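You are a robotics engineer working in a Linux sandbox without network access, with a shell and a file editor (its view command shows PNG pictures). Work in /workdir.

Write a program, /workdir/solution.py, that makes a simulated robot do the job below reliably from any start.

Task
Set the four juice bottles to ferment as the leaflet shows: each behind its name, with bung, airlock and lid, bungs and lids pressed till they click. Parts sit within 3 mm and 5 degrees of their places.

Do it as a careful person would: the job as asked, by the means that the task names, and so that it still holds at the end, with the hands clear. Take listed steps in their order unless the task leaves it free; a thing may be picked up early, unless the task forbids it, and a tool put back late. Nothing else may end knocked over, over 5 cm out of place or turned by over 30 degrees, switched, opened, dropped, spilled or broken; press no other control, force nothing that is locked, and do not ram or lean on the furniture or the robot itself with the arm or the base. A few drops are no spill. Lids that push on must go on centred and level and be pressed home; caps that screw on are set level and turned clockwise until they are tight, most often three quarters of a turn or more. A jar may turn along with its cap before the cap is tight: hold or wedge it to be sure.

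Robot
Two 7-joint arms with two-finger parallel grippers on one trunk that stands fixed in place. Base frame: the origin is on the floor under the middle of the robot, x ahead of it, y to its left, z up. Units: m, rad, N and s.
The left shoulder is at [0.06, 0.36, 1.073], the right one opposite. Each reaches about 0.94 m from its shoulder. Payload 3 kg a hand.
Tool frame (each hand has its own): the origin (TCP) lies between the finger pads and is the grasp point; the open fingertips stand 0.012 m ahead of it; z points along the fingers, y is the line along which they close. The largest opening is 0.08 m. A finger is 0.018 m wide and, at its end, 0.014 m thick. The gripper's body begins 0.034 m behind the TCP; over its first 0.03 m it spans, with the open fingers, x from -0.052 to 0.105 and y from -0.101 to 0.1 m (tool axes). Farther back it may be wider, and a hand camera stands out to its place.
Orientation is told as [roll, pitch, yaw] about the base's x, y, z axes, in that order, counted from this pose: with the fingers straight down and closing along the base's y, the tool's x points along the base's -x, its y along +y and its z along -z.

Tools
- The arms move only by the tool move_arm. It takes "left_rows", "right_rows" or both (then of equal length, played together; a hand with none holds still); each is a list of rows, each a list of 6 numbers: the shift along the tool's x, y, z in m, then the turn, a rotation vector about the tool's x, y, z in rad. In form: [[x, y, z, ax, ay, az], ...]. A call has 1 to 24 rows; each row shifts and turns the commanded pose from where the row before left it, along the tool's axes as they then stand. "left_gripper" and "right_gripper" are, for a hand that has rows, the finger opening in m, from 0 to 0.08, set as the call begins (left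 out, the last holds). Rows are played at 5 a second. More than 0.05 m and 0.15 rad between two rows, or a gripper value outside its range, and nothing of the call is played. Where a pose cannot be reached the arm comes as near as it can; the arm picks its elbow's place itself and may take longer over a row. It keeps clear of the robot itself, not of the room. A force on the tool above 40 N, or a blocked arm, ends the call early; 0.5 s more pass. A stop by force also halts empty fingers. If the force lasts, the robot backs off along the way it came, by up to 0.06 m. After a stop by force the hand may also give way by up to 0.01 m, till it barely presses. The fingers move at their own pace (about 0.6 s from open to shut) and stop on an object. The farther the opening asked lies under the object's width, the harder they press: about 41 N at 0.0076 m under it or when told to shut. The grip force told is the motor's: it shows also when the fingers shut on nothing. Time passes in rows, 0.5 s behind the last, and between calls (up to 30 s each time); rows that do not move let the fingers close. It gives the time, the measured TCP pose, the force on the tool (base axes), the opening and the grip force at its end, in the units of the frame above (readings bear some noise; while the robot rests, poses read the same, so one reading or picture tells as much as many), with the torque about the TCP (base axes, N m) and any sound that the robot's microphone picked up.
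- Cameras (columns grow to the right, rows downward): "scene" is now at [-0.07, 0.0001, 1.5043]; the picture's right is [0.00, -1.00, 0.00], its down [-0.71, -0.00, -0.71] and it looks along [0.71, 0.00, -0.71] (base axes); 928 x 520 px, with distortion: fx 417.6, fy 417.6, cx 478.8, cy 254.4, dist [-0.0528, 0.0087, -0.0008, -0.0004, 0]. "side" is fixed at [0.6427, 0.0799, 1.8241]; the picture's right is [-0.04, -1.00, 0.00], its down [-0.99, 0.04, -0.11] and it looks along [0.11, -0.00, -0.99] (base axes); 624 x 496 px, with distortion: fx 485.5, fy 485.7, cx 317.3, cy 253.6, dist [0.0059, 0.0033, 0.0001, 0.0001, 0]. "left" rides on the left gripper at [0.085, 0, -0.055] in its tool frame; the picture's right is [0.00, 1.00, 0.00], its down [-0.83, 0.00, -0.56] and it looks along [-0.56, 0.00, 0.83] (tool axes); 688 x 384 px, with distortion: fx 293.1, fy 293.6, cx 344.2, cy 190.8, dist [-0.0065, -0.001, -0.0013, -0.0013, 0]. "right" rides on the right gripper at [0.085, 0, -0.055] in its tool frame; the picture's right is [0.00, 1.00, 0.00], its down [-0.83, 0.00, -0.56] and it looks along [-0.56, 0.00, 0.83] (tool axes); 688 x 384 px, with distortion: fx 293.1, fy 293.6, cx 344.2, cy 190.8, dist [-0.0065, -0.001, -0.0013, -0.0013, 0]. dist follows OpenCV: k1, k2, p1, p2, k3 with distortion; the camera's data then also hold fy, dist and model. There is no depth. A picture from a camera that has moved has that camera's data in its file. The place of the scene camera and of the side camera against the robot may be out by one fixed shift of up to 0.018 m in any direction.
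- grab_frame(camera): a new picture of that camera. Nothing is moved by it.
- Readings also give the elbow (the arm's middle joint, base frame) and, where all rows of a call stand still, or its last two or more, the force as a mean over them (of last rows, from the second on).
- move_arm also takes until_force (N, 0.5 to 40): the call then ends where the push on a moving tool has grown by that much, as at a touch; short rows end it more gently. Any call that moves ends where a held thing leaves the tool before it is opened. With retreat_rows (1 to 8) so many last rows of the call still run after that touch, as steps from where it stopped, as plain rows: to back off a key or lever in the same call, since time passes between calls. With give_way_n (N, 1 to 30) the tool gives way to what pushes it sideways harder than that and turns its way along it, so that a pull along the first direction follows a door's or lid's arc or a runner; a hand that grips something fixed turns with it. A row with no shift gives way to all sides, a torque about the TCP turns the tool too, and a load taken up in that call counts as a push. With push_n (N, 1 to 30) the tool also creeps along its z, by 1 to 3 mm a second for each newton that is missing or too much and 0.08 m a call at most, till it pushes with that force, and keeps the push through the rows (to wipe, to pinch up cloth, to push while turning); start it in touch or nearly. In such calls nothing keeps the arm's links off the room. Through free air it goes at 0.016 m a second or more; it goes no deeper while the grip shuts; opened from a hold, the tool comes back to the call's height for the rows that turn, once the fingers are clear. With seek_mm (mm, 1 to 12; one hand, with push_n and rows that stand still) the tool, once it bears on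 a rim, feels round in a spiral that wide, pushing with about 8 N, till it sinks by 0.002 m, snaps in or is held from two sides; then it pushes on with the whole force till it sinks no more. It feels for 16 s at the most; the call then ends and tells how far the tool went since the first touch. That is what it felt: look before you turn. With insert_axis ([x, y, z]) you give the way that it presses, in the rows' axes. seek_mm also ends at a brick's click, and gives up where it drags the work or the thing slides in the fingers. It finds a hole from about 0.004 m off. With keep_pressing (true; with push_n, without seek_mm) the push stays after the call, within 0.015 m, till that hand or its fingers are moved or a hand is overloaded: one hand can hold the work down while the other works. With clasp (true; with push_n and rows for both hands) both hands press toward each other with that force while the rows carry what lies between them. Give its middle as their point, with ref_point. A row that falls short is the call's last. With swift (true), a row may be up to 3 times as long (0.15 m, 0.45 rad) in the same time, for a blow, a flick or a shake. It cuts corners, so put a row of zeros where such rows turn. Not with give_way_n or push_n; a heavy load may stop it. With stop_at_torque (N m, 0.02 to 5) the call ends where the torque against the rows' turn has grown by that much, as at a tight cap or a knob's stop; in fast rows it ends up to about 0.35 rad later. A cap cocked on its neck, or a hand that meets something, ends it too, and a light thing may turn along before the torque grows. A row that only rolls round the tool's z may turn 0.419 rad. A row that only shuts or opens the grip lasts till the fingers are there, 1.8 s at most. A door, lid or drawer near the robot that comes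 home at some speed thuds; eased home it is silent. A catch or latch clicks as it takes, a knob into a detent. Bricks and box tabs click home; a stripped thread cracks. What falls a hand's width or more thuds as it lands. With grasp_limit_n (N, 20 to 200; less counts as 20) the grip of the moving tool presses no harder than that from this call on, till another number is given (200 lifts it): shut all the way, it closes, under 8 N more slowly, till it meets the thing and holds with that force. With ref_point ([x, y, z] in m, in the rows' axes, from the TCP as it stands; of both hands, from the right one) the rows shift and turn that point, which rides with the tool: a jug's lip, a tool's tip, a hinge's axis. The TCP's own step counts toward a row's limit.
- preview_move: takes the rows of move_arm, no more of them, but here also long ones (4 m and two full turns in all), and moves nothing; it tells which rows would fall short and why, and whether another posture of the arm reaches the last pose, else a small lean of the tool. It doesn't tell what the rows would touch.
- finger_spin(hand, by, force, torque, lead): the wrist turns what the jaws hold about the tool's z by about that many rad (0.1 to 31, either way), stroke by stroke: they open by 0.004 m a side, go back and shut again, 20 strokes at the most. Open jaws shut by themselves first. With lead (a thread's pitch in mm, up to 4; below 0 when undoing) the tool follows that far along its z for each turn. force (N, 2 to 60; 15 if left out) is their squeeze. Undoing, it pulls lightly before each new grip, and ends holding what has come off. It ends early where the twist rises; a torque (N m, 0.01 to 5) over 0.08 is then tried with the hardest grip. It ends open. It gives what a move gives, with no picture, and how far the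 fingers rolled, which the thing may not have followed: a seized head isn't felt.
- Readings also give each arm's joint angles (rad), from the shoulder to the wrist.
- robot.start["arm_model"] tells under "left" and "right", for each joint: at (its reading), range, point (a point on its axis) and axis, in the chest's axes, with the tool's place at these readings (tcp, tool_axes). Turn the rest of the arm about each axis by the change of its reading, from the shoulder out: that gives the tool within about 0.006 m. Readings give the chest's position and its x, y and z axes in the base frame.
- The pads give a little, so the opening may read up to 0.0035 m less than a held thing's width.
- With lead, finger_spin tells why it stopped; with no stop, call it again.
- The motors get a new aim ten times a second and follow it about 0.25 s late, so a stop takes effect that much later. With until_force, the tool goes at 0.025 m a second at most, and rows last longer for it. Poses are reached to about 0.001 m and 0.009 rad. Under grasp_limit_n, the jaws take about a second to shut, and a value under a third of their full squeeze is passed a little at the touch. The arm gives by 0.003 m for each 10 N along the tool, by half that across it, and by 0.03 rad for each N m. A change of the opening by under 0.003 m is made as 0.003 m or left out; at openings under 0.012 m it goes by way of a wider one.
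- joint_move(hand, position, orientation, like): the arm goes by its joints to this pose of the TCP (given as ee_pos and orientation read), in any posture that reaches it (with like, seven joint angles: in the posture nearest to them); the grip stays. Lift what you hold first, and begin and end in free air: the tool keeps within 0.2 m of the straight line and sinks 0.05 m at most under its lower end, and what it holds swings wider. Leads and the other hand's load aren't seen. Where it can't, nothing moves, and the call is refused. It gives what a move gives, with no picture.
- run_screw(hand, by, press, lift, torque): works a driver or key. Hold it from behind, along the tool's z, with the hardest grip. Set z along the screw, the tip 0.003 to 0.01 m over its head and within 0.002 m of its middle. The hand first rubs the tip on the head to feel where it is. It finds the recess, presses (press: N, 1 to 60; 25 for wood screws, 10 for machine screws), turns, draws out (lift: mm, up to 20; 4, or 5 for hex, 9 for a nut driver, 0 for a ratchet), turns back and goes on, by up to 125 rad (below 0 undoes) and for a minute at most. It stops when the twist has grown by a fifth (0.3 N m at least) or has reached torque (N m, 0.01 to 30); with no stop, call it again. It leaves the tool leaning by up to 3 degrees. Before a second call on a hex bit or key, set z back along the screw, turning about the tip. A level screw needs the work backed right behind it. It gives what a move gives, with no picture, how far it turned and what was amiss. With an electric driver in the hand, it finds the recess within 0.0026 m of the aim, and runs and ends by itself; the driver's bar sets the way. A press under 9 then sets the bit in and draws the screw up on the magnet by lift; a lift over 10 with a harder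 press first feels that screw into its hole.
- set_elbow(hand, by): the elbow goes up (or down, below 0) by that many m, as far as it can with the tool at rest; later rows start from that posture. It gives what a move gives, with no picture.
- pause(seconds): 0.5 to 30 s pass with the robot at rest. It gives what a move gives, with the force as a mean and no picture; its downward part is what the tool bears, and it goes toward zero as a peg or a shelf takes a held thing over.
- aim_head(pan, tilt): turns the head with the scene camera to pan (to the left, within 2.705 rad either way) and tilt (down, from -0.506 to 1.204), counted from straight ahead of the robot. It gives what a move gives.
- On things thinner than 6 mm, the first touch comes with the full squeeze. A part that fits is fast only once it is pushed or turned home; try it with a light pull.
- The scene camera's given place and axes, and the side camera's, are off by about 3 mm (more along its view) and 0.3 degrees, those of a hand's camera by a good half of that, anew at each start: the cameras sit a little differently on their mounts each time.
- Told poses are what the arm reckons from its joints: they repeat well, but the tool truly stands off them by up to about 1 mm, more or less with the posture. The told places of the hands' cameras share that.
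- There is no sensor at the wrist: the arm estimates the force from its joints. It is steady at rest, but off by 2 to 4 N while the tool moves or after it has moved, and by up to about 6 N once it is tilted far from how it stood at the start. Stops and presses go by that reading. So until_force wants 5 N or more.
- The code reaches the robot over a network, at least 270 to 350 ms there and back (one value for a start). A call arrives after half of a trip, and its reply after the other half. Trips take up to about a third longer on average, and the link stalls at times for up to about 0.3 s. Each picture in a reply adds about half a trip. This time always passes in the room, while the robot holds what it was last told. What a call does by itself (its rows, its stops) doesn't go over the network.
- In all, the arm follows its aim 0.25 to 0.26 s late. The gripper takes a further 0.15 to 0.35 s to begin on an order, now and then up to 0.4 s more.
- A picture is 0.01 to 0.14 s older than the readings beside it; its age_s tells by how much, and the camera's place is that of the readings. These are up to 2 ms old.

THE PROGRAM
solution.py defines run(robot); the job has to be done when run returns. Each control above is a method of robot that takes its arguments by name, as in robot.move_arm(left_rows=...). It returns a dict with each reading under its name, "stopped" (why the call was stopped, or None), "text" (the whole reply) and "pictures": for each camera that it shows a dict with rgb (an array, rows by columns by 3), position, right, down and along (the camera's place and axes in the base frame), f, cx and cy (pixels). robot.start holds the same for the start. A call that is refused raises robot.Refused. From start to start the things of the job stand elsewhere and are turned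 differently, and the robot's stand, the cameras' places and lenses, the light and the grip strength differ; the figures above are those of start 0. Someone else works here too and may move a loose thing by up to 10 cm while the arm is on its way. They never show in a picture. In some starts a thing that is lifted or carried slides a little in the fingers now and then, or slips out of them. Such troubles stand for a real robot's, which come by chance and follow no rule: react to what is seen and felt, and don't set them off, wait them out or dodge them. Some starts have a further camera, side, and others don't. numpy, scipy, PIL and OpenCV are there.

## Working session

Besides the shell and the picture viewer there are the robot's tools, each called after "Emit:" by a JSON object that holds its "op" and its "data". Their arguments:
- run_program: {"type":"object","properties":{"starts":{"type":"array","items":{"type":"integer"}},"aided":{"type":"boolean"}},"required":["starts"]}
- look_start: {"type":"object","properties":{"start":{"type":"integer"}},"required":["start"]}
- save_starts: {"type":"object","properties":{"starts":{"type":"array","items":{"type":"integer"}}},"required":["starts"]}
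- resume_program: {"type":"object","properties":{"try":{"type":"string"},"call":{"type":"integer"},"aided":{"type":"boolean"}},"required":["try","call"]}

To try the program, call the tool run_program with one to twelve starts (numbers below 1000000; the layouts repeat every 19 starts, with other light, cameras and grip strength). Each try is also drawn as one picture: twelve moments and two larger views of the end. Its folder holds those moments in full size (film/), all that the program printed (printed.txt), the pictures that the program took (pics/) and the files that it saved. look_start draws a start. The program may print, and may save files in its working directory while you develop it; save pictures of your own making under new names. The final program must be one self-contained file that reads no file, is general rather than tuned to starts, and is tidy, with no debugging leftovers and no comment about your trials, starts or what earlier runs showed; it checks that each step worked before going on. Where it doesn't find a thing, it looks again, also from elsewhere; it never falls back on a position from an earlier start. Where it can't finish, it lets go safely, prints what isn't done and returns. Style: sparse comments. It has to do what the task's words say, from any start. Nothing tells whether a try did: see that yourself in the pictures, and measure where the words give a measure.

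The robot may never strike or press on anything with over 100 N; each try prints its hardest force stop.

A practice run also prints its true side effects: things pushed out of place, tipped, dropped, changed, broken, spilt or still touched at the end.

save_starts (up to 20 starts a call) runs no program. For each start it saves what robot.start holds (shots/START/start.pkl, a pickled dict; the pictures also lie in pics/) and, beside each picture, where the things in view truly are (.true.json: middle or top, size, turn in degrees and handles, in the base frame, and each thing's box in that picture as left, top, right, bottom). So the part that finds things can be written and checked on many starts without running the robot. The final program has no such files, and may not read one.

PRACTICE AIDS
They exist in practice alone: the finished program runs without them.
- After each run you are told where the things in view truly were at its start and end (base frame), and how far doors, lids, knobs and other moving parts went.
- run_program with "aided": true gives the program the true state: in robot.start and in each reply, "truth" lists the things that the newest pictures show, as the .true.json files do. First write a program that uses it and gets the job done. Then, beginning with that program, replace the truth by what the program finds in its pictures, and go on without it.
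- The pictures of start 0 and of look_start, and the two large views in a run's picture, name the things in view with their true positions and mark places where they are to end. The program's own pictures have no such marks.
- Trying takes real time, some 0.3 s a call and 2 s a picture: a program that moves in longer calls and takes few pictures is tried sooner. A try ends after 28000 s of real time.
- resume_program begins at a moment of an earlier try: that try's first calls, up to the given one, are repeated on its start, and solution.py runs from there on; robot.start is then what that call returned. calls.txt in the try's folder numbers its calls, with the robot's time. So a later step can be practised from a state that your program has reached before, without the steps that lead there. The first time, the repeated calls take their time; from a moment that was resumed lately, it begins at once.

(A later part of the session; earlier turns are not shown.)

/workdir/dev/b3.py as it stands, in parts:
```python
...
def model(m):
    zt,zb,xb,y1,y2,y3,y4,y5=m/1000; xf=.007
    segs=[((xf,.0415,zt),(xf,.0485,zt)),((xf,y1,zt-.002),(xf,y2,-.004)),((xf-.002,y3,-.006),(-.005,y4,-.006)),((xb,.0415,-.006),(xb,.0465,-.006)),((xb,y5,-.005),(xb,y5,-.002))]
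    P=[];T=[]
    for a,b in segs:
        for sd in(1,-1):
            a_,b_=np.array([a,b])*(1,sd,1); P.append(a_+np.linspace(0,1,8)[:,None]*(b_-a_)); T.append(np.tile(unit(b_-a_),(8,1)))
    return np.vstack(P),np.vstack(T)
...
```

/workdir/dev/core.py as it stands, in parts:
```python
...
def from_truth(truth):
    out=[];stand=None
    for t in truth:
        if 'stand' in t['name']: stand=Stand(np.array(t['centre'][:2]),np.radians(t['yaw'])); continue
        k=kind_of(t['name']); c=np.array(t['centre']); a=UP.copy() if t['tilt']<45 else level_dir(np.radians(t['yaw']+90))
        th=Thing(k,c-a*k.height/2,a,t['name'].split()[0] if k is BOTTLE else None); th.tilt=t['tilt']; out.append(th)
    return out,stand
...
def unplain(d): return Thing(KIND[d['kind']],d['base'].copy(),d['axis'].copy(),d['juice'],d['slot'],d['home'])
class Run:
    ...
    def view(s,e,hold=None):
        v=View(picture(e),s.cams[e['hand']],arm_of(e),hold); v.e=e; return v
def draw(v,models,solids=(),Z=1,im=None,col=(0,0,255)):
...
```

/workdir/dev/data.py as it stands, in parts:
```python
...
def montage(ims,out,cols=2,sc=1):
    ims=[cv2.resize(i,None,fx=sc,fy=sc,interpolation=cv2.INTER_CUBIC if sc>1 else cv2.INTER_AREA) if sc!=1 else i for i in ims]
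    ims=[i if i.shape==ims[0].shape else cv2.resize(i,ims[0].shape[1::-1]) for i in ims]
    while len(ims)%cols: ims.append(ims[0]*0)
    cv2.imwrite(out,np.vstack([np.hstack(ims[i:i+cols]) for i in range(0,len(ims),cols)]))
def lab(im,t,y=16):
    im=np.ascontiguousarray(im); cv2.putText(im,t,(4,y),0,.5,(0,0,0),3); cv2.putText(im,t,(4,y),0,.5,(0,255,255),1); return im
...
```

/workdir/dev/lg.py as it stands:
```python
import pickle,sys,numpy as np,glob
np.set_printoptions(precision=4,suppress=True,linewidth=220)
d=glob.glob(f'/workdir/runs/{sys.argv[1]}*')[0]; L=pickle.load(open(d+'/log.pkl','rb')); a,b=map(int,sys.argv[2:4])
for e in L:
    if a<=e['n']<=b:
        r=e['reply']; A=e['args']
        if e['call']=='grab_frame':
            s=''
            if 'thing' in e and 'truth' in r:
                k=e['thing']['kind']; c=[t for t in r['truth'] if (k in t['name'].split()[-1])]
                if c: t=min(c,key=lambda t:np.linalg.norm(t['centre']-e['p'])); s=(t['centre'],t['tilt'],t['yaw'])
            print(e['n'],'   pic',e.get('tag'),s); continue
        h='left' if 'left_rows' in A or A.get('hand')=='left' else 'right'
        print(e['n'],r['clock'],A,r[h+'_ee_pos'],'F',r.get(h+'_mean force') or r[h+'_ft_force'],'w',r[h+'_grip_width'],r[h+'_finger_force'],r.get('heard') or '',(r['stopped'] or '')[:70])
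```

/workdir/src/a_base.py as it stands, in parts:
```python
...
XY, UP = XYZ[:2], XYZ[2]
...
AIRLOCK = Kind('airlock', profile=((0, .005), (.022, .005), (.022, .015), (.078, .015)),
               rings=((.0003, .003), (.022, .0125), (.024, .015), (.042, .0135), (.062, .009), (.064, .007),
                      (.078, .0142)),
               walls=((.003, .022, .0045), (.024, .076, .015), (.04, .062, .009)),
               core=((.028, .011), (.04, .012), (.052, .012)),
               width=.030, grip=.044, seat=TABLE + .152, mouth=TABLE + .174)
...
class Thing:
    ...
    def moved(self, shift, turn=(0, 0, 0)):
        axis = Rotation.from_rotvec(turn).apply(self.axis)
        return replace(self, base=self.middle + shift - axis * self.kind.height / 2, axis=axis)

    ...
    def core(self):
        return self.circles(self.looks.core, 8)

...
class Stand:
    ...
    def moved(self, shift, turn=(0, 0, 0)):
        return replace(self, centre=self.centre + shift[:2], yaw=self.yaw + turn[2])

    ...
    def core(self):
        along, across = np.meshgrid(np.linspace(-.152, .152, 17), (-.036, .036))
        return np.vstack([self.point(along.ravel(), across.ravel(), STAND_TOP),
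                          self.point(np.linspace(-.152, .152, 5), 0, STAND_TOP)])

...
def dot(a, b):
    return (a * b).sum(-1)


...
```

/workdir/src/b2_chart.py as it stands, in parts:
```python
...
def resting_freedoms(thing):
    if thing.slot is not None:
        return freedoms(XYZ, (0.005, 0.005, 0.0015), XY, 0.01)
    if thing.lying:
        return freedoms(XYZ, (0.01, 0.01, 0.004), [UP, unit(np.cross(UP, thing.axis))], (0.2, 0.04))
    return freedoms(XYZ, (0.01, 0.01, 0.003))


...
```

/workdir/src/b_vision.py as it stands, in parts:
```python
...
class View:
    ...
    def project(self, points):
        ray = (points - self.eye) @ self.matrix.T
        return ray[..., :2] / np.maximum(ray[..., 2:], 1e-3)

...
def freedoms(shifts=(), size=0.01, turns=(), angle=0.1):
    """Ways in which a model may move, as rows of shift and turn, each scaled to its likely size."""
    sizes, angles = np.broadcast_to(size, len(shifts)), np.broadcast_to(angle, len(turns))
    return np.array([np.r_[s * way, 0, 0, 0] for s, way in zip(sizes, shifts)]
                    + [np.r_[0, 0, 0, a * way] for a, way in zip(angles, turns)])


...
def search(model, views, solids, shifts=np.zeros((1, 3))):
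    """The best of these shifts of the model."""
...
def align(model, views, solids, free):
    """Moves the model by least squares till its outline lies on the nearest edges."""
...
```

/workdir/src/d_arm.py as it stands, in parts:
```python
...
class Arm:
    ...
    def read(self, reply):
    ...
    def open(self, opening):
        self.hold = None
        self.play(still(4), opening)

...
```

```bash
cd /workdir; cut -c1-190 runs/010_start115/notes.txt | grep -n -i -E "bung|BLOCKED|TROUBLE" | head -70
```

```text
51:[93 202s] JOB bung right 0 True cost 0.8 [ 805.8 -222.9  755.9] tilt 10 10 head 40 20 open 0.044
52:[97 215s]   see bung None 1 e0.70 f1.00 s1.0 moved [ 1.4 -0.5  0. ] dz 1.0 tilt 0 err [ 1.2 -0.4  0. ] tilt 0
53:[99 218s]   see bung None 1 e0.71 f1.00 s1.0 moved [-0.   0.1  0. ] dz 1.0 tilt 0 err [ 1.1 -0.3  0. ] tilt 0
54:[99 218s]   see bung None 2 e0.71 f1.00 s2.0 moved [-0.1 -0.1  0. ] dz 1.1 tilt 0 err [ 1.1 -0.4  0. ] tilt 0
55:[104 227s]   hold bung e0.62 [-0.3 -0.  -0.9] pitch 0.0 w 0.0246 err [ 0.8 -0.3  0.7] tilt 0
56:[106 230s]   hold bung e0.56 [-0.   0.   0.1] pitch 0.0 w 0.0246 err [ 0.9 -0.1  1.4] tilt 0
58:[108 233s]   hold bung e0.44 [ 0.1  0.  -0.1] pitch -0.1 w 0.0292 err [1.  0.  1.1] tilt 0
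64:[118 252s]   see bung 0 1 e0.76 f1.00 s0.9 moved [-0.   0.2 -0.4] dz 0.9 tilt 0 err [ 1.4  0.4 -0. ] tilt 0
65:[118 252s] JOB bung right 1 True cost 0.0 [ 727.2 -222.6  754.5] tilt 0 -0 head 30 20 open 0.044
66:[120 256s]   see bung None 1 e0.70 f1.00 s1.0 moved [ 1.4 -0.3  0. ] dz 0.5 tilt 0 err [0.6 0.1 0. ] tilt 0
67:[122 259s]   see bung None 1 e0.71 f1.00 s1.0 moved [ 0.1 -0.3  0. ] dz 1.0 tilt 0 err [ 0.7 -0.2  0. ] tilt 0
68:[122 259s]   see bung None 2 e0.69 f1.00 s2.0 moved [-0.2  0.   0. ] dz 1.1 tilt 0 err [ 0.6 -0.2  0. ] tilt 0
69:[127 268s]   hold bung e0.52 [-0.2  0.  -0.8] pitch -0.0 w 0.0244 err [0.5 0.1 1.2] tilt 0
70:[129 271s]   hold bung e0.45 [-0.1 -0.  -0.1] pitch -0.0 w 0.0244 err [ 0.8 -0.4  1.2] tilt 0
72:[131 274s]   hold bung e0.29 [ 0.1 -0.   0.1] pitch -0.1 w 0.029 err [ 0.7 -0.1  0.6] tilt 0
78:[140 290s]   see bung 1 1 e0.78 f1.00 s0.9 moved [-0.5  0.2 -0.6] dz 1.3 tilt 0 err [ 0.2  0.6 -0. ] tilt 0
79:[140 290s] JOB bung right 3 True cost 0.2 [ 680.1 -222.3  755.9] tilt -10 -10 head 10 30 open 0.044
80:[142 294s]   see bung None 1 e0.76 f1.00 s1.0 moved [ 1.4 -0.4  0. ] dz -0.0 tilt 0 err [0.5 0.3 0. ] tilt 0
81:[144 297s]   see bung None 1 e0.67 f1.00 s1.0 moved [-0.1 -0.4  0. ] dz 0.3 tilt 0 err [ 0.4 -0.1  0. ] tilt 0
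82:[144 297s]   see bung None 2 e0.68 f1.00 s2.0 moved [0.1 0.1 0. ] dz 0.1 tilt 0 err [0.5 0.  0. ] tilt 0
83:[149 306s]   hold bung e0.56 [-0.1  0.  -0.6] pitch -0.0 w 0.0242 err [1.3 0.1 0.3] tilt 1
84:[151 310s]   hold bung e0.65 [-0.1 -0.  -0.1] pitch -0.0 w 0.0242 err [ 0.9 -0.   0.7] tilt 1
86:[153 313s]   SLID bung e0.46 [ 4.8  0.  -3. ] pitch 0.8 w 0.0288 err [-2.1 -1.2  5. ] tilt 1
89:[156 318s]   BLOCKED False 3 left 19.5 F [ 0.7 -1.3 -0.2]
90:[158 320s]   hold bung e0.45 [ 0. -0. -0.] pitch -0.0 w 0.0288 err [-2.6 -2.1  4.4] tilt 2
92:[160 322s]   hold bung e0.45 [ 0.  0. -0.] pitch -0.0 w 0.0288 err [-3.1 -2.2  4.3] tilt 2
95:[175 346s]   BLOCKED False 15 left 20.0 F [-0.4 -0.2 -0.3]
96:[177 349s]   hold bung e0.43 [ 0. -0. -0.] pitch 0.0 w 0.0288 err [-3.  -1.9  4.2] tilt 1
98:[179 351s]   hold bung e0.45 [-0.  0. -0.] pitch 0.0 w 0.0288 err [-2.6 -1.8  3.8] tilt 1
101:[194 375s]   BLOCKED False 15 left 20.3 F [ 0.5 -0.7  0. ]
102:[194 375s] TROUBLE the bung did not go in
105:[214 416s] JOB bung right 3 True cost 0.2 [ 617.3 -221.7  755.9] tilt -10 -10 head 20 30 open 0.044
106:[217 429s]   see bung None 1 e0.71 f1.00 s1.0 moved [ 1. -1.  0.] dz 0.2 tilt 0 err [0.4 0.3 0. ] tilt 0
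107:[219 432s]   see bung None 1 e0.68 f1.00 s1.0 moved [ 0.  -0.4  0. ] dz 0.4 tilt 0 err [ 0.4 -0.1  0. ] tilt 0
108:[219 432s]   see bung None 2 e0.68 f1.00 s2.0 moved [-0.1  0.1  0. ] dz 0.5 tilt 0 err [ 0.3 -0.   0. ] tilt 0
109:[224 441s]   hold bung e0.57 [-0.1  0.  -0.5] pitch -0.0 w 0.0237 err [ 1.1 -0.1  1. ] tilt 0
110:[226 445s]   hold bung e0.65 [-0.1 -0.  -0. ] pitch -0.0 w 0.0237 err [ 0.4 -0.2  0.7] tilt 0
112:[228 448s]   SLID bung e0.44 [ 5.  -0.  -3.1] pitch 0.9 w 0.0281 err [-3.5 -2.2  3.4] tilt 0
115:[231 453s]   BLOCKED False 3 left 20.1 F [-0.3 -0.5 -0.4]
116:[233 455s]   hold bung e0.42 [ 0. -0. -0.] pitch 0.0 w 0.0283 err [-3.1 -2.1  4.2] tilt 1
118:[235 458s]   hold bung e0.42 [-0.1  0.   1.9] pitch 0.0 w 0.0283 err [-3.2 -1.9  4.8] tilt 1
121:[250 481s]   BLOCKED False 15 left 19.6 F [ 0.7 -0.2 -0.5]
122:[252 483s]   hold bung e0.40 [-0.  0.  0.] pitch 0.0 w 0.0283 err [-2.8 -2.4  5. ] tilt 1
124:[254 486s]   hold bung e0.43 [ 0. -0.  0.] pitch 0.0 w 0.0283 err [-2.9 -2.   5.1] tilt 1
127:[269 508s]   BLOCKED False 15 left 20.2 F [ 0.8 -0.9 -0.3]
128:[269 508s] TROUBLE the bung did not go in
129:[275 525s]   BLOCKED True 5 left 4.8 F [ 0.1 -0.3  1.1]
131:[292 557s] JOB bung right 3 True cost 1.2 [ 683.5 -221.2  755.9] tilt -10 -10 head 40 30 open 0.044
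132:[295 570s]   see bung None 1 e0.75 f1.00 s1.0 moved [ 1.2 -0.3  0. ] dz 0.6 tilt 0 err [0.7 0.5 0. ] tilt 0
133:[297 572s]   see bung None 1 e0.71 f1.00 s1.0 moved [ 0.2 -0.8  0. ] dz 1.0 tilt 0 err [ 0.9 -0.3  0. ] tilt 0
134:[297 572s]   see bung None 2 e0.67 f1.00 s2.0 moved [0.1 0.3 0. ] dz 0.6 tilt 0 err [1. 0. 0.] tilt 0
135:[302 581s]   hold bung e0.60 [-0.  -0.  -0.4] pitch -0.0 w 0.0244 err [1.4 0.3 0.5] tilt 0
136:[304 586s]   hold bung e0.64 [-0.1 -0.   0.1] pitch -0.0 w 0.0244 err [1.  0.2 0.2] tilt 0
138:[306 588s]   SLID bung e0.49 [ 5.  -0.  -3.1] pitch 1.0 w 0.0292 err [-2.8 -2.2  4.5] tilt 0
141:[309 594s]   BLOCKED False 3 left 20.1 F [ 1.1 -0.7 -0.5]
142:[311 596s]   hold bung e0.46 [ 0.  0. -0.] pitch 0.0 w 0.0292 err [-2.3 -1.5  4.1] tilt 1
144:[313 598s]   hold bung e0.47 [ 0. -0. -0.] pitch -0.0 w 0.0292 err [-2.4 -1.8  3.7] tilt 1
147:[328 622s]   BLOCKED False 15 left 20.0 F [ 0.2 -0.9 -1.7]
148:[330 625s]   hold bung e0.44 [ 0.   0.  -0.1] pitch 0.0 w 0.0292 err [-2.8 -1.5  4.3] tilt 0
150:[332 627s]   hold bung e0.46 [ 0.  0. -0.] pitch 0.0 w 0.0292 err [-2.6 -1.4  3.6] tilt 0
153:[347 651s]   BLOCKED False 15 left 20.0 F [-0.5 -0.3 -0.8]
154:[347 651s] TROUBLE the bung did not go in
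157:[368 694s] JOB bung right 3 True cost 1.3 [ 622.9 -219.5  755.9] tilt -10 -10 head 50 30 open 0.044
158:[371 707s]   see bung None 1 e0.76 f1.00 s1.0 moved [ 0.9 -0.8  0. ] dz 0.7 tilt 0 err [ 0.8 -0.2  0. ] tilt 0
159:[373 709s]   see bung None 1 e0.70 f1.00 s1.0 moved [ 0.1 -0.2  0. ] dz 1.1 tilt 0 err [ 0.9 -0.5  0. ] tilt 0
160:[373 709s]   see bung None 2 e0.72 f1.00 s2.0 moved [-0.  0.  0.] dz 1.1 tilt 0 err [ 0.8 -0.4  0. ] tilt 0
161:[378 719s]   hold bung e0.63 [-0.  -0.  -0.8] pitch -0.0 w 0.0242 err [ 0.4 -0.1  0.9] tilt 0
162:[380 723s]   hold bung e0.65 [-0.2 -0.   0.1] pitch 0.0 w 0.0242 err [0.5 0.4 0.6] tilt 0
164:[382 726s]   SLID bung e0.47 [ 3.7  0.  -2.3] pitch 0.4 w 0.0285 err [-2.5 -0.8  2.9] tilt 0
167:[385 731s]   BLOCKED False 3 left 20.0 F [ 0.   0.7 -1. ]
```

```bash
cd /workdir; python3 dev/lg.py 010_start115 141 158 | cut -c1-230; python3 dev/data.py /tmp/m.png 2 1 010_start115:149,151,153,158,106,108
```

```text
141 294.5 {'right_rows': 10, 'right_gripper': 0.044} [0.6925, -0.2199, 0.83] F [-0.08, 0.12, -0.9] w 0.0437 0.1  
142    pic grasp 
143 297.0 {'right_rows': 5} [0.6821, -0.2224, 0.7739] F [1.16, -0.05, -0.05] w 0.0437 0.1  
144    pic grasp 
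145 298.7 {'right_rows': 1} [0.6812, -0.2232, 0.7744] F [1.1, 0.1, 0.0] w 0.0437 0.1  
146 300.9 {'right_rows': 7, 'until_force': 7} [0.6817, -0.223, 0.7554] F [0.6, 0.0, 0.3] w 0.0437 0.0  
147 304.0 {'right_rows': 8, 'grasp_limit_n': 20, 'right_gripper': 0.0} [0.6817, -0.2229, 0.7553] F [0.44, -0.1, 0.27] w 0.0242 16.4  
148 305.8 {'right_rows': 5} [0.6814, -0.2229, 0.805] F [0.94, -0.77, -1.24] w 0.0242 16.2  
149    pic check_hold 
150 309.9 {'right_rows': 12} [0.6489, 0.0429, 0.9463] F [0.94, -0.82, -0.23] w 0.0242 16.4  
151    pic check_hold 
152 312.7 {'right_rows': 4} [0.6194, 0.0258, 0.9149] F [0.34, -1.66, -0.71] w 0.0288 18.3  
153    pic check_hold 
154 314.5 {'right_rows': 1} [0.6226, 0.0281, 0.9111] F [0.5, -1.9, 0.1] w 0.0288 18.9  
155 316.4 {'right_rows': 14, 'until_force': 8} [0.6225, 0.0282, 0.9072] F [0.7, -2.0, 0.9] w 0.0288 18.9  stopped in row 5 (right hand): the force on the tool changed by as muc
156 317.8 {'right_rows': 3} [0.6225, 0.0284, 0.9104] F [0.67, -1.31, -0.16] w 0.0288 19.0  
157 320.1 {'right_rows': 6} [0.6518, 0.0448, 0.9433] F [0.14, -1.31, -1.09] w 0.0288 19.0  
158    pic check_hold 
```

View /tmp/m.png

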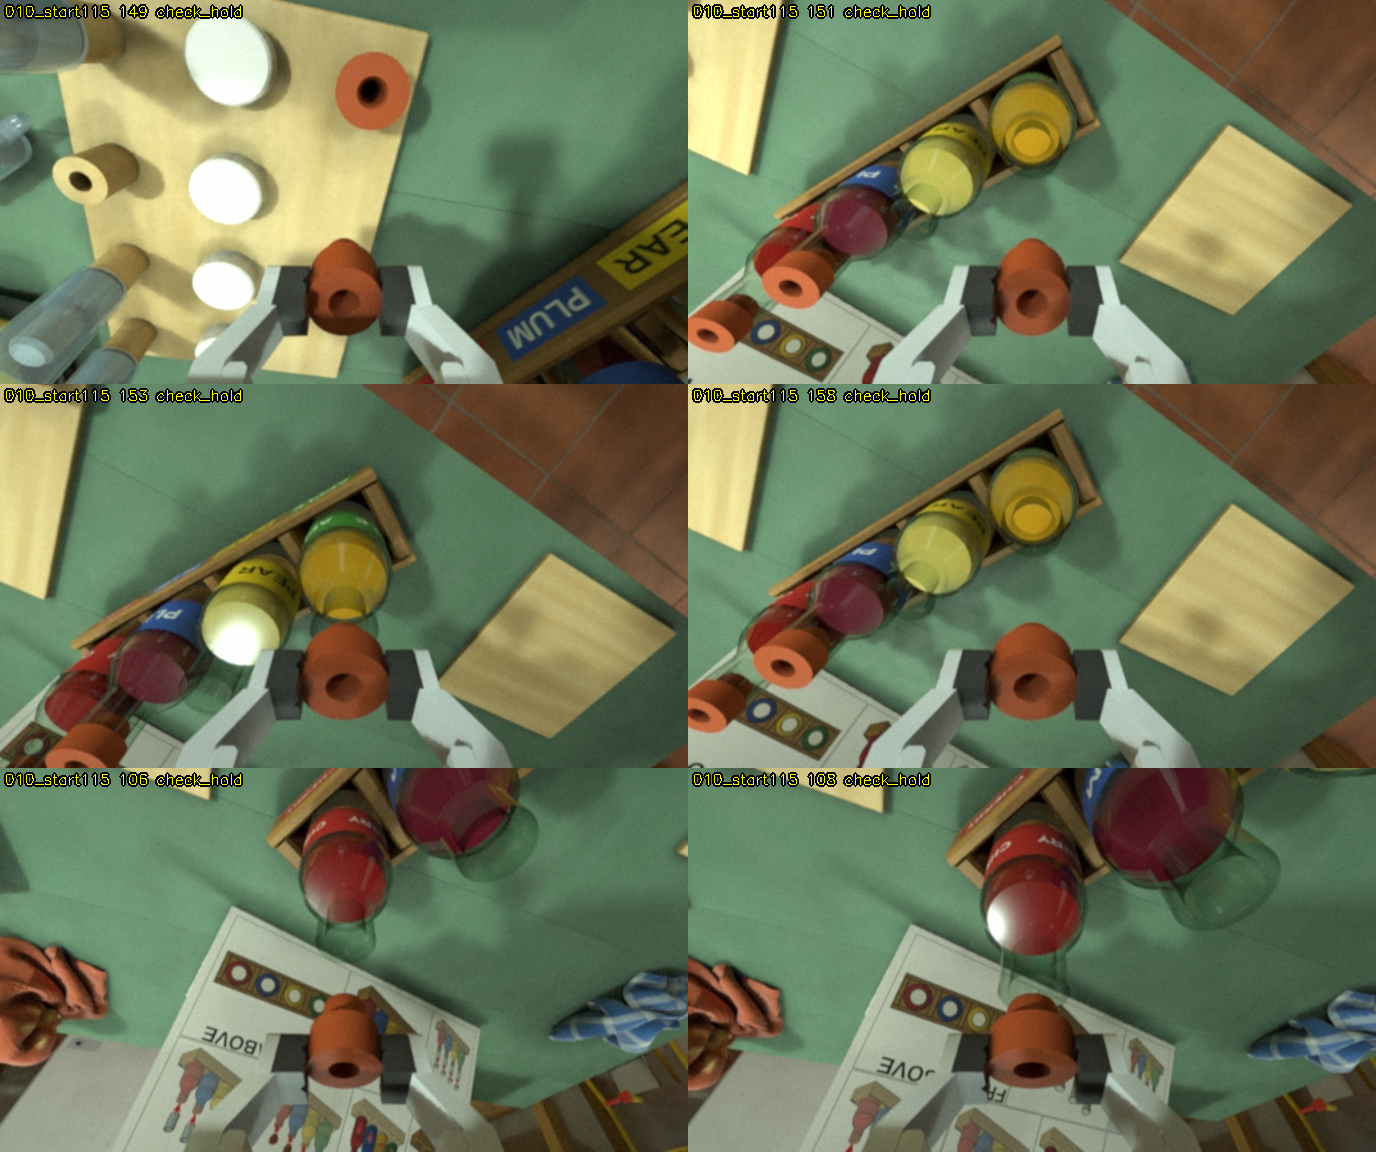

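```bash
cd /workdir; for s in 114 103; do echo == $s; cut -c1-200 runs/010_start$s/notes.txt | grep -E -B4 -A2 "TROUBLE|!!|GONE|SLID|BLOCKED|SILENT|NOT HOME" | head -60; done
```

```text
== 114
[139 293s]   see bung None 2 e0.68 f1.00 s2.0 moved [-0.2  0.   0. ] dz -0.9 tilt 0 err [-0.6 -0.6  0. ] tilt 0
[144 302s]   hold bung e0.58 [0.  0.  0.8] pitch -0.0 w 0.025 err [-0.5 -0.6 -0.6] tilt 0
[146 306s]   hold bung e0.61 [-0.  -0.   0.1] pitch 0.0 w 0.025 err [ 0.7 -0.1 -0.5] tilt 0
[146 306s]   see bottle 1 1 e0.41 f1.00 s0.8 moved [-0.6 -1.3  0. ] dz -0.3 tilt 0 err [ 0.  -0.5 -0. ] tilt 0
[148 308s]   SLID bung e0.46 [ 3.2  0.  -3. ] pitch 32.4 w 0.0286 err [3.8 1.2 0.5] tilt 0
[148 308s]   see bottle 1 1 e0.45 f1.00 s0.8 moved [-0.1  0.2  0. ] dz -0.5 tilt 0 err [-0.1 -0.3 -0. ] tilt 0
[148 308s]   see bottle 1 2 e0.42 f0.97 s1.6 moved [ 0.1 -0.   0. ] dz -0.6 tilt 0 err [-0.  -0.3 -0. ] tilt 0
[151 316s]   BLOCKED False 3 left 19.8 F [-2.   3.5 -0.7]
[153 320s]   hold bung e0.40 [-0.2 -0.   1.8] pitch -28.3 w 0.0286 err [-1.2 -0.  -0.7] tilt 28
[153 320s]   see bottle 1 1 e0.41 f1.00 s0.4 moved [-0. -0. -0.] dz -0.4 tilt 0 err [-0.1 -0.4 -0. ] tilt 0
--
[321 664s]   see airlock 2 2 e0.49 f1.00 s1.5 moved [-0. -0. -0.] dz -0.2 tilt 1 err [ 0.6 -0.  -0. ] tilt 0
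[323 669s]   lower True 2 left 0.4 F [-0.2  0.7  1.5]
[325 673s] heard snap
[326 675s]   press [2, 14, 3]
[329 679s]   GONE lid 2 1 e0.48 f0.00 s1.0 moved [0. 0. 0.] dz 0.8 tilt 0 err [-0.1  0.3 -1.4] tilt 0
[329 679s] TROUBLE the lid is not where it was
[345 712s] CHART 6 4s stand (array([746.9,  44.2]), np.float64(44.4)) missing [0, 0, 0, 0] stacked 14 []
[345 712s] JOB lid left 2 True cost 0.7 [774.9  71.7 954.9] tilt 10 10 head -20 -20 open 0.051
[347 722s]   see lid 2 1 e0.69 f1.00 s1.0 moved [-0.9  0.1 -0. ] dz -0.3 tilt 0 err [ 0.   0.7 -0.5] tilt 0
[349 724s]   see lid 2 1 e0.52 f1.00 s1.0 moved [-0.2  0.3 -0. ] dz -0.3 tilt 0 err [-0.2  1.  -0.5] tilt 0
[349 724s]   see lid 2 2 e0.58 f0.92 s2.0 moved [ 0.4 -0.2 -0. ] dz -0.6 tilt 0 err [ 0.3  0.8 -0.5] tilt 0
[359 743s]   SILENT [-1, 15, 20, 23, 29, 30, 3]
[362 747s]   GONE lid 2 1 e0.31 f0.00 s0.8 moved [0. 0. 0.] dz 2.3 tilt 0 err [ 1.1  0.3 -8.2] tilt 0
[362 747s] TROUBLE the lid is not where it was
[377 775s] CHART 6 5s stand (array([747.2,  44.6]), np.float64(44.4)) missing [0, 0, 0, 0] stacked 14 []
[377 775s] JOB lid left 2 True cost 1.7 [776.5  71.6 954.9] tilt 10 10 head -50 -20 open 0.051
[380 789s]   see lid 2 1 e0.67 f1.00 s1.0 moved [-2.4  0.2 -0. ] dz -0.0 tilt 0 err [ 0.1  0.8 -0.5] tilt 0
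[382 792s]   see lid 2 1 e0.60 f1.00 s1.0 moved [ 0. -0. -0.] dz -0.2 tilt 0 err [ 0.2  0.8 -0.5] tilt 0
[382 792s]   see lid 2 2 e0.62 f1.00 s2.0 moved [ 0.1 -0.1 -0. ] dz -0.3 tilt 0 err [ 0.3  0.7 -0.5] tilt 0
[393 813s]   SILENT [0, 17, 22, 24, 29, 27, 34, 2]
[396 817s]   see lid 2 1 e0.61 f1.00 s1.0 moved [-0.3  0.6  8.4] dz -1.1 tilt 0 err [ 0.6 -0.5 -0.5] tilt 0
[396 817s] JOB lid right 1 True cost 0.4 [ 785.  -212.9  741.5] tilt 0 -0 head 50 30 open 0.051
== 103
[35 101s] JOB bottle left 2 True cost 0.6 [719.1 259.1 868. ] tilt 0 -0 head -10 -20 open 0.052
[37 105s]   see bottle None 1 e0.55 f0.80 s1.0 moved [ 0.4 -0.3  0. ] dz -0.5 tilt 0 err [ 1.5 -0.3 -0. ] tilt 0
[39 107s]   see bottle None 1 e0.53 f0.78 s1.0 moved [-0.5  0.1  0. ] dz -0.6 tilt 0 err [ 1.1 -0.2 -0. ] tilt 0
[39 107s]   see bottle None 2 e0.52 f0.79 s2.0 moved [ 0.2 -0.   0. ] dz -0.6 tilt 0 err [ 1.2 -0.2 -0. ] tilt 0
[43 116s] !! move_arm stopped in row 5 (left hand): the held thing left the tool; the commanded pose is now the measured one  [([0.7194, 0.2592, 0.9192], [-0.286, 0.586, 0.506, 1.724, -0.344, 0.92, 0.
[43 116s] TROUBLE the part slipped out
[57 142s] CHART 6 4s stand (array([738.1,  70.9]), np.float64(-0.4)) missing [0, 0, 0, 0] stacked 1 [('airlock', array([ 681.4, -385.6,  732.3]), array([ 4. , -9.2, -0.2]))]
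[57 142s] JOB bottle left 2 True cost 0.5 [718.7 258.6 868. ] tilt 0 -0 head -10 -20 open 0.052
--
[183 389s]   see bung None 2 e0.65 f1.00 s2.0 moved [-0.3  0.1  0. ] dz 0.4 tilt 0 err [-0.4 -0.1  0. ] tilt 0
[188 398s]   hold bung e0.49 [-0.1 -0.  -0.4] pitch 0.0 w 0.0235 err [-0.5  0.4  0.7] tilt 0
[190 403s]   hold bung e0.50 [-0.1 -0.   0.1] pitch 0.0 w 0.0235 err [-0.2  0.8  0.3] tilt 0
[190 403s]   see bottle 0 1 e0.42 f1.00 s0.9 moved [-0.9 -0.5 -0. ] dz 0.7 tilt 0 err [-0.3 -0.4 -0. ] tilt 0
[192 406s]   SLID bung e0.33 [ 5.4 -0.  -3.2] pitch 1.9 w 0.029 err [-0.5 -4.1  4.5] tilt 0
[192 406s]   see bottle 0 1 e0.49 f1.00 s0.7 moved [0.2 0.6 0. ] dz -0.2 tilt 0 err [-0.1  0.2 -0. ] tilt 0
[192 406s]   see bottle 0 2 e0.45 f1.00 s1.6 moved [-0.1 -0.3 -0. ] dz 0.3 tilt 0 err [-0.1 -0.1 -0. ] tilt 0
[195 411s]   BLOCKED False 3 left 20.1 F [-0.9 -1.4  0.2]
[197 416s]   hold bung e0.27 [-0. -0.  0.] pitch 0.0 w 0.029 err [-5.   1.5  3.5] tilt 2
[197 416s]   see bottle 0 1 e0.43 f1.00 s0.9 moved [-1.1  0.6 -0. ] dz 1.1 tilt 0 err [-1.2  0.5 -0. ] tilt 0
[199 418s]   hold bung e0.26 [-0.  0. -0.] pitch 0.0 w 0.029 err [-4.2  0.9  4.3] tilt 2
[199 418s]   see bottle 0 1 e0.44 f0.99 s0.7 moved [ 0.7 -0.1  0. ] dz -0.0 tilt 0 err [-0.5  0.5 -0. ] tilt 0
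[199 418s]   see bottle 0 2 e0.43 f1.00 s1.6 moved [-0.4  0.1 -0. ] dz 0.8 tilt 0 err [-1.   0.6 -0. ] tilt 0
[214 442s]   BLOCKED False 15 left 20.1 F [-0.7 -2.4  0.6]
[216 445s]   hold bung e0.26 [ 0.1  0.  -0.3] pitch 0.0 w 0.029 err [-3.8  1.1  3.2] tilt 1
[216 445s]   see bottle 0 1 e0.41 f1.00 s0.8 moved [ 0.3  0.1 -0. ] dz 0.4 tilt 0 err [-0.7  0.7 -0. ] tilt 0
[218 447s]   hold bung e0.23 [ 0.  -0.  -0.1] pitch 0.0 w 0.029 err [-3.6  1.   4.1] tilt 1
[218 447s]   see bottle 0 1 e0.46 f1.00 s0.7 moved [ 0.5 -0.4  0. ] dz -0.1 tilt 0 err [-0.2  0.3 -0. ] tilt 0
[218 447s]   see bottle 0 2 e0.42 f1.00 s1.6 moved [-0.3  0.2 -0. ] dz 0.5 tilt 0 err [-0.5  0.4 -0. ] tilt 0
[226 461s]   BLOCKED True 8 left 4.9 F [-1.2 -2.3  1.3]
[228 465s] heard snap
[229 467s]   press [1, 16, 1]
--
[234 477s]   see airlock None 1 e0.64 f1.00 s1.0 moved [ 0.5  0.7 -3.4] dz 0.0 tilt 90 err [ 0.9  0.1 -6.1] tilt 90
[236 480s]   see airlock None 1 e0.56 f0.82 s1.0 moved [ 0.8 -1.6 -0. ] dz 0.0 tilt 90 err [ 1.6 -1.5 -6.1] tilt 90
[236 480s]   see airlock None 2 e0.49 f0.94 s2.0 moved [-0.2 -0.8  6.4] dz -0.1 tilt 90 err [ 1.4 -2.3  0.3] tilt 90
[242 490s]   hold airlock e0.42 [-0.2  0.  -0. ] pitch 0.0 w 0.0288 err [ 1.1 -1.9  0.6] tilt 90
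[245 502s]   SLID airlock e0.39 [-2.4 -0.   4.9] pitch -4.2 w 0.0288 err [-0.1  2.2  0.3] tilt 1
[245 502s]   see bung 2 1 e0.69 f0.97 s0.8 moved [ 0.5  0.3 -0. ] dz -0.1 tilt 0 err [-0.1  0.2 -0. ] tilt 0
[247 504s]   hold airlock e0.38 [0.1 0.  0. ] pitch 0.0 w 0.0288 err [0.1 1.8 0.3] tilt 3
[247 504s]   see bung 2 1 e0.62 f0.88 s0.8 moved [ 0.3 -0.6 -0. ] dz 0.6 tilt 0 err [ 0.2 -0.4 -0. ] tilt 0
[247 504s]   see bung 2 2 e0.60 f0.91 s1.6 moved [-0.1  0.  -0. ] dz 0.4 tilt 0 err [ 0.1 -0.3 -0. ] tilt 0
[250 509s]   BLOCKED False 3 left 29.4 F [-1.4 -0.1  2.3]
[252 512s]   hold airlock e0.38 [-0. -0. -0.] pitch 0.0 w 0.0288 err [-0.4  1.5  0.1] tilt 4
[252 512s]   see bung 2 1 e0.69 f0.90 s0.8 moved [-0.7  0.2 -0. ] dz -0.0 tilt 0 err [-0.6 -0.1 -0. ] tilt 0
[254 514s]   hold airlock e0.38 [ 0. -0. -0.] pitch 0.0 w 0.0288 err [0.1 1.6 0.8] tilt 4
[254 514s]   see bung 2 1 e0.58 f0.91 s0.8 moved [0.4 0.  0. ] dz 0.6 tilt 0 err [-0.2 -0.1 -0. ] tilt 0
[254 514s]   see bung 2 2 e0.56 f0.90 s1.7 moved [-0.3 -0.5 -0. ] dz 0.7 tilt 0 err [-0.4 -0.6 -0. ] tilt 0
[269 536s]   BLOCKED False 15 left 29.7 F [-2.2  0.1  3.6]
[271 538s]   hold airlock e0.37 [-0.1  0.  -0.1] pitch 0.0 w 0.0288 err [-0.1  1.9  1. ] tilt 4
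[271 538s]   see bung 2 1 e0.68 f0.95 s0.8 moved [0.3 0.8 0. ] dz 0.1 tilt 0 err [-0.1  0.1 -0. ] tilt 0
[273 540s]   hold airlock e0.37 [ 0. -0. -0.] pitch 0.0 w 0.0288 err [-0.3  2.   0.8] tilt 4
[273 540s]   see bung 2 1 e0.58 f1.00 s0.8 moved [ 0. -0.  0.] dz 0.3 tilt 0 err [-0.1  0.1 -0. ] tilt 0
[273 540s]   see bung 2 2 e0.62 f0.99 s1.7 moved [-0.  -0.2  0. ] dz 0.4 tilt 0 err [-0.2 -0.1 -0. ] tilt 0
[278 549s]   BLOCKED True 5 left 4.5 F [-0.6 -0.3  2.9]
[281 553s]   GONE airlock 2 1 e0.14 f1.00 s1.0 moved [0. 0. 0.] dz -0.7 tilt 0 err [0.9 4.1 4.6] tilt 0
[281 553s] TROUBLE the airlock is not where it was
[297 586s] CHART 6 3s stand (array([738. ,  71.2]), np.float64(-0.3)) missing [0, 0, 0, 0] stacked 9 []
[297 586s] JOB airlock left 2 True cost 0.4 [777.   71.  929.4] tilt 10 10 head -20 -20 open 0.044
```

```bash
cd /workdir; python3 dev/data.py /tmp/m.png 2 1 010_start114:329,362,347,396 010_start103:234,236,245,281
```

```text
(no output)
```

View /tmp/m.png

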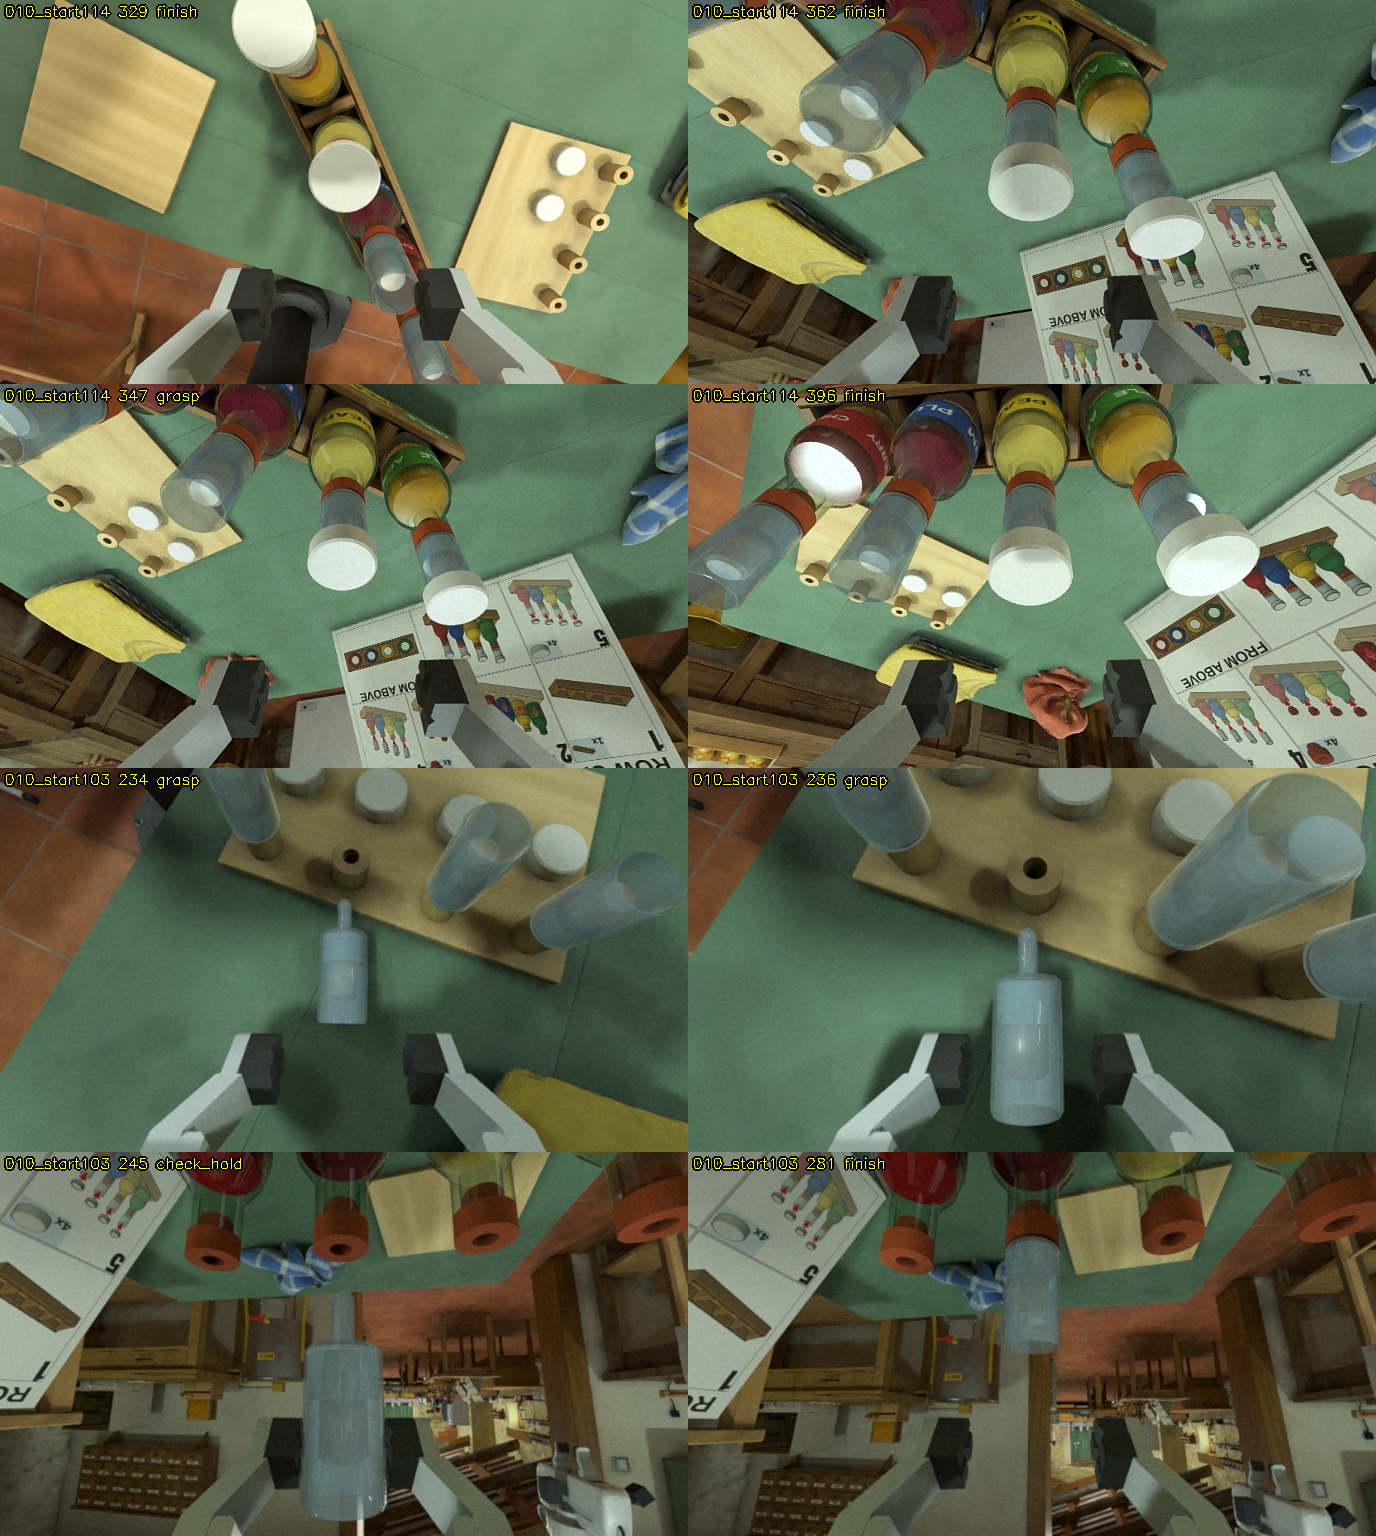

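```bash
cd /workdir; cut -c1-170 runs/010_start115/notes.txt | awk '/JOB airlock/{f=1} f' | grep -v "see bung" | grep -E -B5 -A1 "TROUBLE|!!|GONE|SLID|BLOCKED|SILENT|NOT HOME" | head -90
```

```text
[802 1506s] JOB airlock right 1 True cost 2.0 [ 697.7 -427.6  738. ] tilt -32 60 head -51 100 open 0.044
[805 1514s]   see airlock None 1 e0.63 f1.00 s1.0 moved [ 1.8 -0.7 -2.7] dz 0.0 tilt 91 err [ 2.4 -0.5 -6.1] tilt 90
[807 1516s]   see airlock None 1 e0.62 f1.00 s1.0 moved [-2.3  1.4  6.3] dz 1.6 tilt 90 err [0.1 1.  0.1] tilt 90
[807 1516s]   see airlock None 2 e0.58 f1.00 s2.0 moved [ 0.7 -0.6  0.5] dz -0.7 tilt 88 err [0.8 0.3 0.7] tilt 90
[811 1526s] !! move_arm stopped in row 5 (right hand): the held thing left the tool; the commanded pose is now the measured one  [([0.6978, -0.4275, 0.7918], [-0.056, 0.9
[811 1526s] TROUBLE the part slipped out
[826 1556s] CHART 6 6s stand (array([716.6, -31.8]), np.float64(149.7)) missing [0, 0, 0, 0] stacked 8 [('airlock', array([ 711.2, -426.6,  735.9]), array([ 7.2, -7. , -0
[826 1556s] JOB airlock right 1 True cost 3.7 [ 732.8 -447.6  738.9] tilt -26 65 head -44 100 open 0.044
[829 1570s]   see airlock None 1 e0.60 f1.00 s1.0 moved [ 1.6 -1.3 -3. ] dz 0.0 tilt 93 err [ 1.9 -0.9 -2.1] tilt 90
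[831 1573s]   see airlock None 1 e0.61 f1.00 s1.0 moved [-0.2 -0.1  5.2] dz -2.9 tilt 95 err [ 1.7 -1.   3.1] tilt 90
[831 1573s]   see airlock None 2 e0.61 f1.00 s2.0 moved [-0.2  0.2  0.3] dz -2.7 tilt 95 err [ 1.5 -0.8  3.4] tilt 90
[837 1584s]   SLID airlock e0.45 [-4.6 -0.  10.3] pitch -9.8 w 0.0285 err [ 0.4 -0.1 -1.5] tilt 90
[840 1595s]   hold airlock e0.23 [-0.2  0.  -0.2] pitch 0.0 w 0.0285 err [0.3 1.  0.4] tilt 4
[842 1597s]   hold airlock e0.24 [ 0.  -0.  -0.1] pitch 0.0 w 0.0285 err [0.9 0.7 0.6] tilt 4
[845 1602s]   BLOCKED False 3 left 29.7 F [-0.9  1.  -2. ]
[847 1604s]   hold airlock e0.25 [-0.  -0.  -0.1] pitch 0.0 w 0.0285 err [1.  1.2 1.2] tilt 4
[849 1607s]   SLID airlock e0.31 [-20.1   0.   15.2] pitch -29.6 w 0.0285 err [0.4 4.8 4.7] tilt 4
[864 1638s]   BLOCKED False 15 left 29.3 F [-0.6  0.5 -1.8]
[866 1641s]   SLID airlock e0.61 [ 21.2  -0.  -15.9] pitch 31.1 w 0.0285 err [ 1.  -0.  -0.6] tilt 34
[866 1641s] TROUBLE the airlock did not go in
[882 1678s]   BLOCKED False 15 left 45.0 F [-0.6  1.1 -1.1]
[901 1716s] CHART 6 4s stand (array([716.8, -31.6]), np.float64(149.8)) missing [0, 0, 0, 0] stacked 8 [('airlock', array([ 704.1, -431. ,  737.8]), array([ 7.3, -6.8, -0
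[901 1716s] JOB airlock right 1 True cost 6.1 [ 718.3 -444.1  740.3] tilt -29 65 head -43 100 open 0.044
[904 1728s]   see airlock None 1 e0.59 f1.00 s1.0 moved [ 1.3 -2.5 -5.9] dz 0.0 tilt 95 err [ 1.5  0.4 -3.1] tilt 90
[906 1730s]   see airlock None 1 e0.58 f1.00 s1.0 moved [-0.6 -0.4  6.6] dz -2.0 tilt 95 err [0.8 0.1 3.5] tilt 90
[906 1730s]   see airlock None 2 e0.53 f1.00 s2.0 moved [ 0.3  0.  -0.5] dz -2.5 tilt 95 err [1.1 0.1 3.1] tilt 90
[911 1740s]   SLID airlock e0.44 [-17.3   0.   18.6] pitch -14.9 w 0.029 err [  5.1  -4.  -10.7] tilt 90
[911 1740s] TROUBLE the airlock has slid in the fingers
[914 1748s]   lower True 2 left 1.7 F [-1.2  1.  -0.3]
[919 1758s] !! move_arm None short [([0.7136, -0.4449, 0.999], [-0.394, 1.15, 0.44, 0.504, 0.075, 2.152, 0.717])]
[920 1759s] !! set_elbow None short []
[921 1760s] !! move_arm None short [([0.7133, -0.4446, 0.9988], [-0.419, 1.121, 0.471, 0.569, 0.056, 2.119, 0.721])]
[935 1787s]   GONE airlock None 6 e0.20 f0.90 s3.0 moved [0. 0. 0.] dz -0.8 tilt 94 err [  4.  -11.8   2.5] tilt 90
[935 1787s] CHART 6 6s stand (array([716.8, -31.4]), np.float64(149.7)) missing [0, 0, 0, 0] stacked 8 [('airlock', array([ 697.3, -421.2,  731.7]), array([ 7.8, -6.3, -0
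[935 1787s] JOB airlock right 1 True cost 4.3 [ 716.9 -437.   738.2] tilt -31 60 head -39 100 open 0.044
[938 1802s]   see airlock None 1 e0.59 f1.00 s1.0 moved [ 2.  -0.5 -3.1] dz 0.0 tilt 91 err [ 1.4 -0.7 -6.3] tilt 90
[940 1804s]   see airlock None 1 e0.54 f1.00 s1.0 moved [ 1.6 -0.8  0.4] dz 0.0 tilt 89 err [ 2.9 -1.5 -5.9] tilt 90
[940 1804s]   see airlock None 2 e0.51 f1.00 s2.0 moved [-0.7  0.3  0.7] dz 0.0 tilt 87 err [ 2.2 -1.1 -5.2] tilt 90
[945 1814s]   hold airlock e0.34 [-0.1 -0.  -0.4] pitch -0.1 w 0.029 err [ 2.5 -1.5 -4.4] tilt 90
[948 1824s]   SLID airlock e0.26 [ 5.3  0.  -3.9] pitch 2.8 w 0.0288 err [0.7 0.4 0.6] tilt 3
[950 1827s]   hold airlock e0.22 [ 0.1  0.  -0. ] pitch 0.0 w 0.0288 err [ 1.2 -0.2 -0.1] tilt 1
```

```bash
cd /workdir; cat > dev/t_ly.py <<'E'
exec(open('/workdir/dev/core.py').read())
ims=[]
for run,ns in (('010_start115',(805,807,829,831)),('010_start103',(234,236))):
    R=Run(run)
    for e in R.G:
        if e['n'] in ns:
            v=R.view(e); T,_=from_truth(e['reply']['truth'])
            t=[t for t in T if t.kind is AIRLOCK and t.lying][0]
            est=[unplain(d) for d in e['things'] if d['kind']=='airlock' and abs(d['axis'][2])<.5][0]
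            if dot(t.axis,est.axis)<0: t=t.moved(0,np.pi*UP)
            print(run,e['n'],t.middle*1000,t.axis,'true edge %.2f'%search(t,[v],[]).edge)
            m=align(t,[v],[],resting_freedoms(t)); print('   free',(m.model.middle-t.middle)*1000,'%.2f'%m.edge,m.model.axis)
            m2=align(t,[v],[],freedoms(XY,.01,[UP],.2)); print('   flat',(m2.model.middle-t.middle)*1000,'%.2f'%m2.edge,m2.model.axis)
            Z=4; im=draw(v,[t],Z=Z); c=(v.project(t.middle)*Z).astype(int)
            im=cv2.copyMakeBorder(im,500,500,500,500,0); ims.append(lab(im[c[1]+50:c[1]+950,c[0]+270:c[0]+730].copy(),str(e['n'])))
montage(ims,'/tmp/m.png',3,.9)
E
python3 dev/t_ly.py
```

```text
010_start115 805 [ 685. -413.  735.] [ 0.63 -0.78  0.  ] true edge 0.27
   free [ 2.38 -0.57 -5.74] 0.62 [ 0.62 -0.78 -0.  ]
   flat [1.27 0.05 0.  ] 0.51 [ 0.62 -0.78  0.  ]
010_start115 807 [ 685. -413.  735.] [ 0.63 -0.78  0.  ] true edge 0.33
   free [ 0.66  0.43 -0.07] 0.67 [ 0.62 -0.78  0.05]
   flat [0.84 0.17 0.  ] 0.64 [ 0.62 -0.78  0.  ]
010_start115 829 [ 711. -427.  735.] [ 0.69 -0.72  0.  ] true edge 0.37
   free [ 1.8  -0.87 -2.  ] 0.60 [ 0.7  -0.72 -0.03]
   flat [ 1.27 -0.44  0.  ] 0.59 [ 0.7  -0.72  0.  ]
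010_start115 831 [ 711. -427.  735.] [ 0.69 -0.72  0.  ] true edge 0.33
   free [0.7  0.01 0.72] 0.64 [ 0.7  -0.72  0.01]
   flat [ 0.94 -0.25  0.  ] 0.60 [ 0.7  -0.72  0.  ]
010_start103 234 [ 681. -385.  735.] [ 0.37 -0.93  0.  ] true edge 0.51
   free [ 0.8   0.04 -4.6 ] 0.64 [ 0.38 -0.92  0.01]
   flat [ 0.56 -0.01  0.  ] 0.63 [ 0.38 -0.92  0.  ]
010_start103 236 [ 681. -385.  735.] [ 0.37 -0.93  0.  ] true edge 0.44
   free [ 0.4   0.1  -0.11] 0.70 [ 0.38 -0.92  0.  ]
   flat [0.39 0.13 0.  ] 0.70 [ 0.38 -0.92  0.  ]
```

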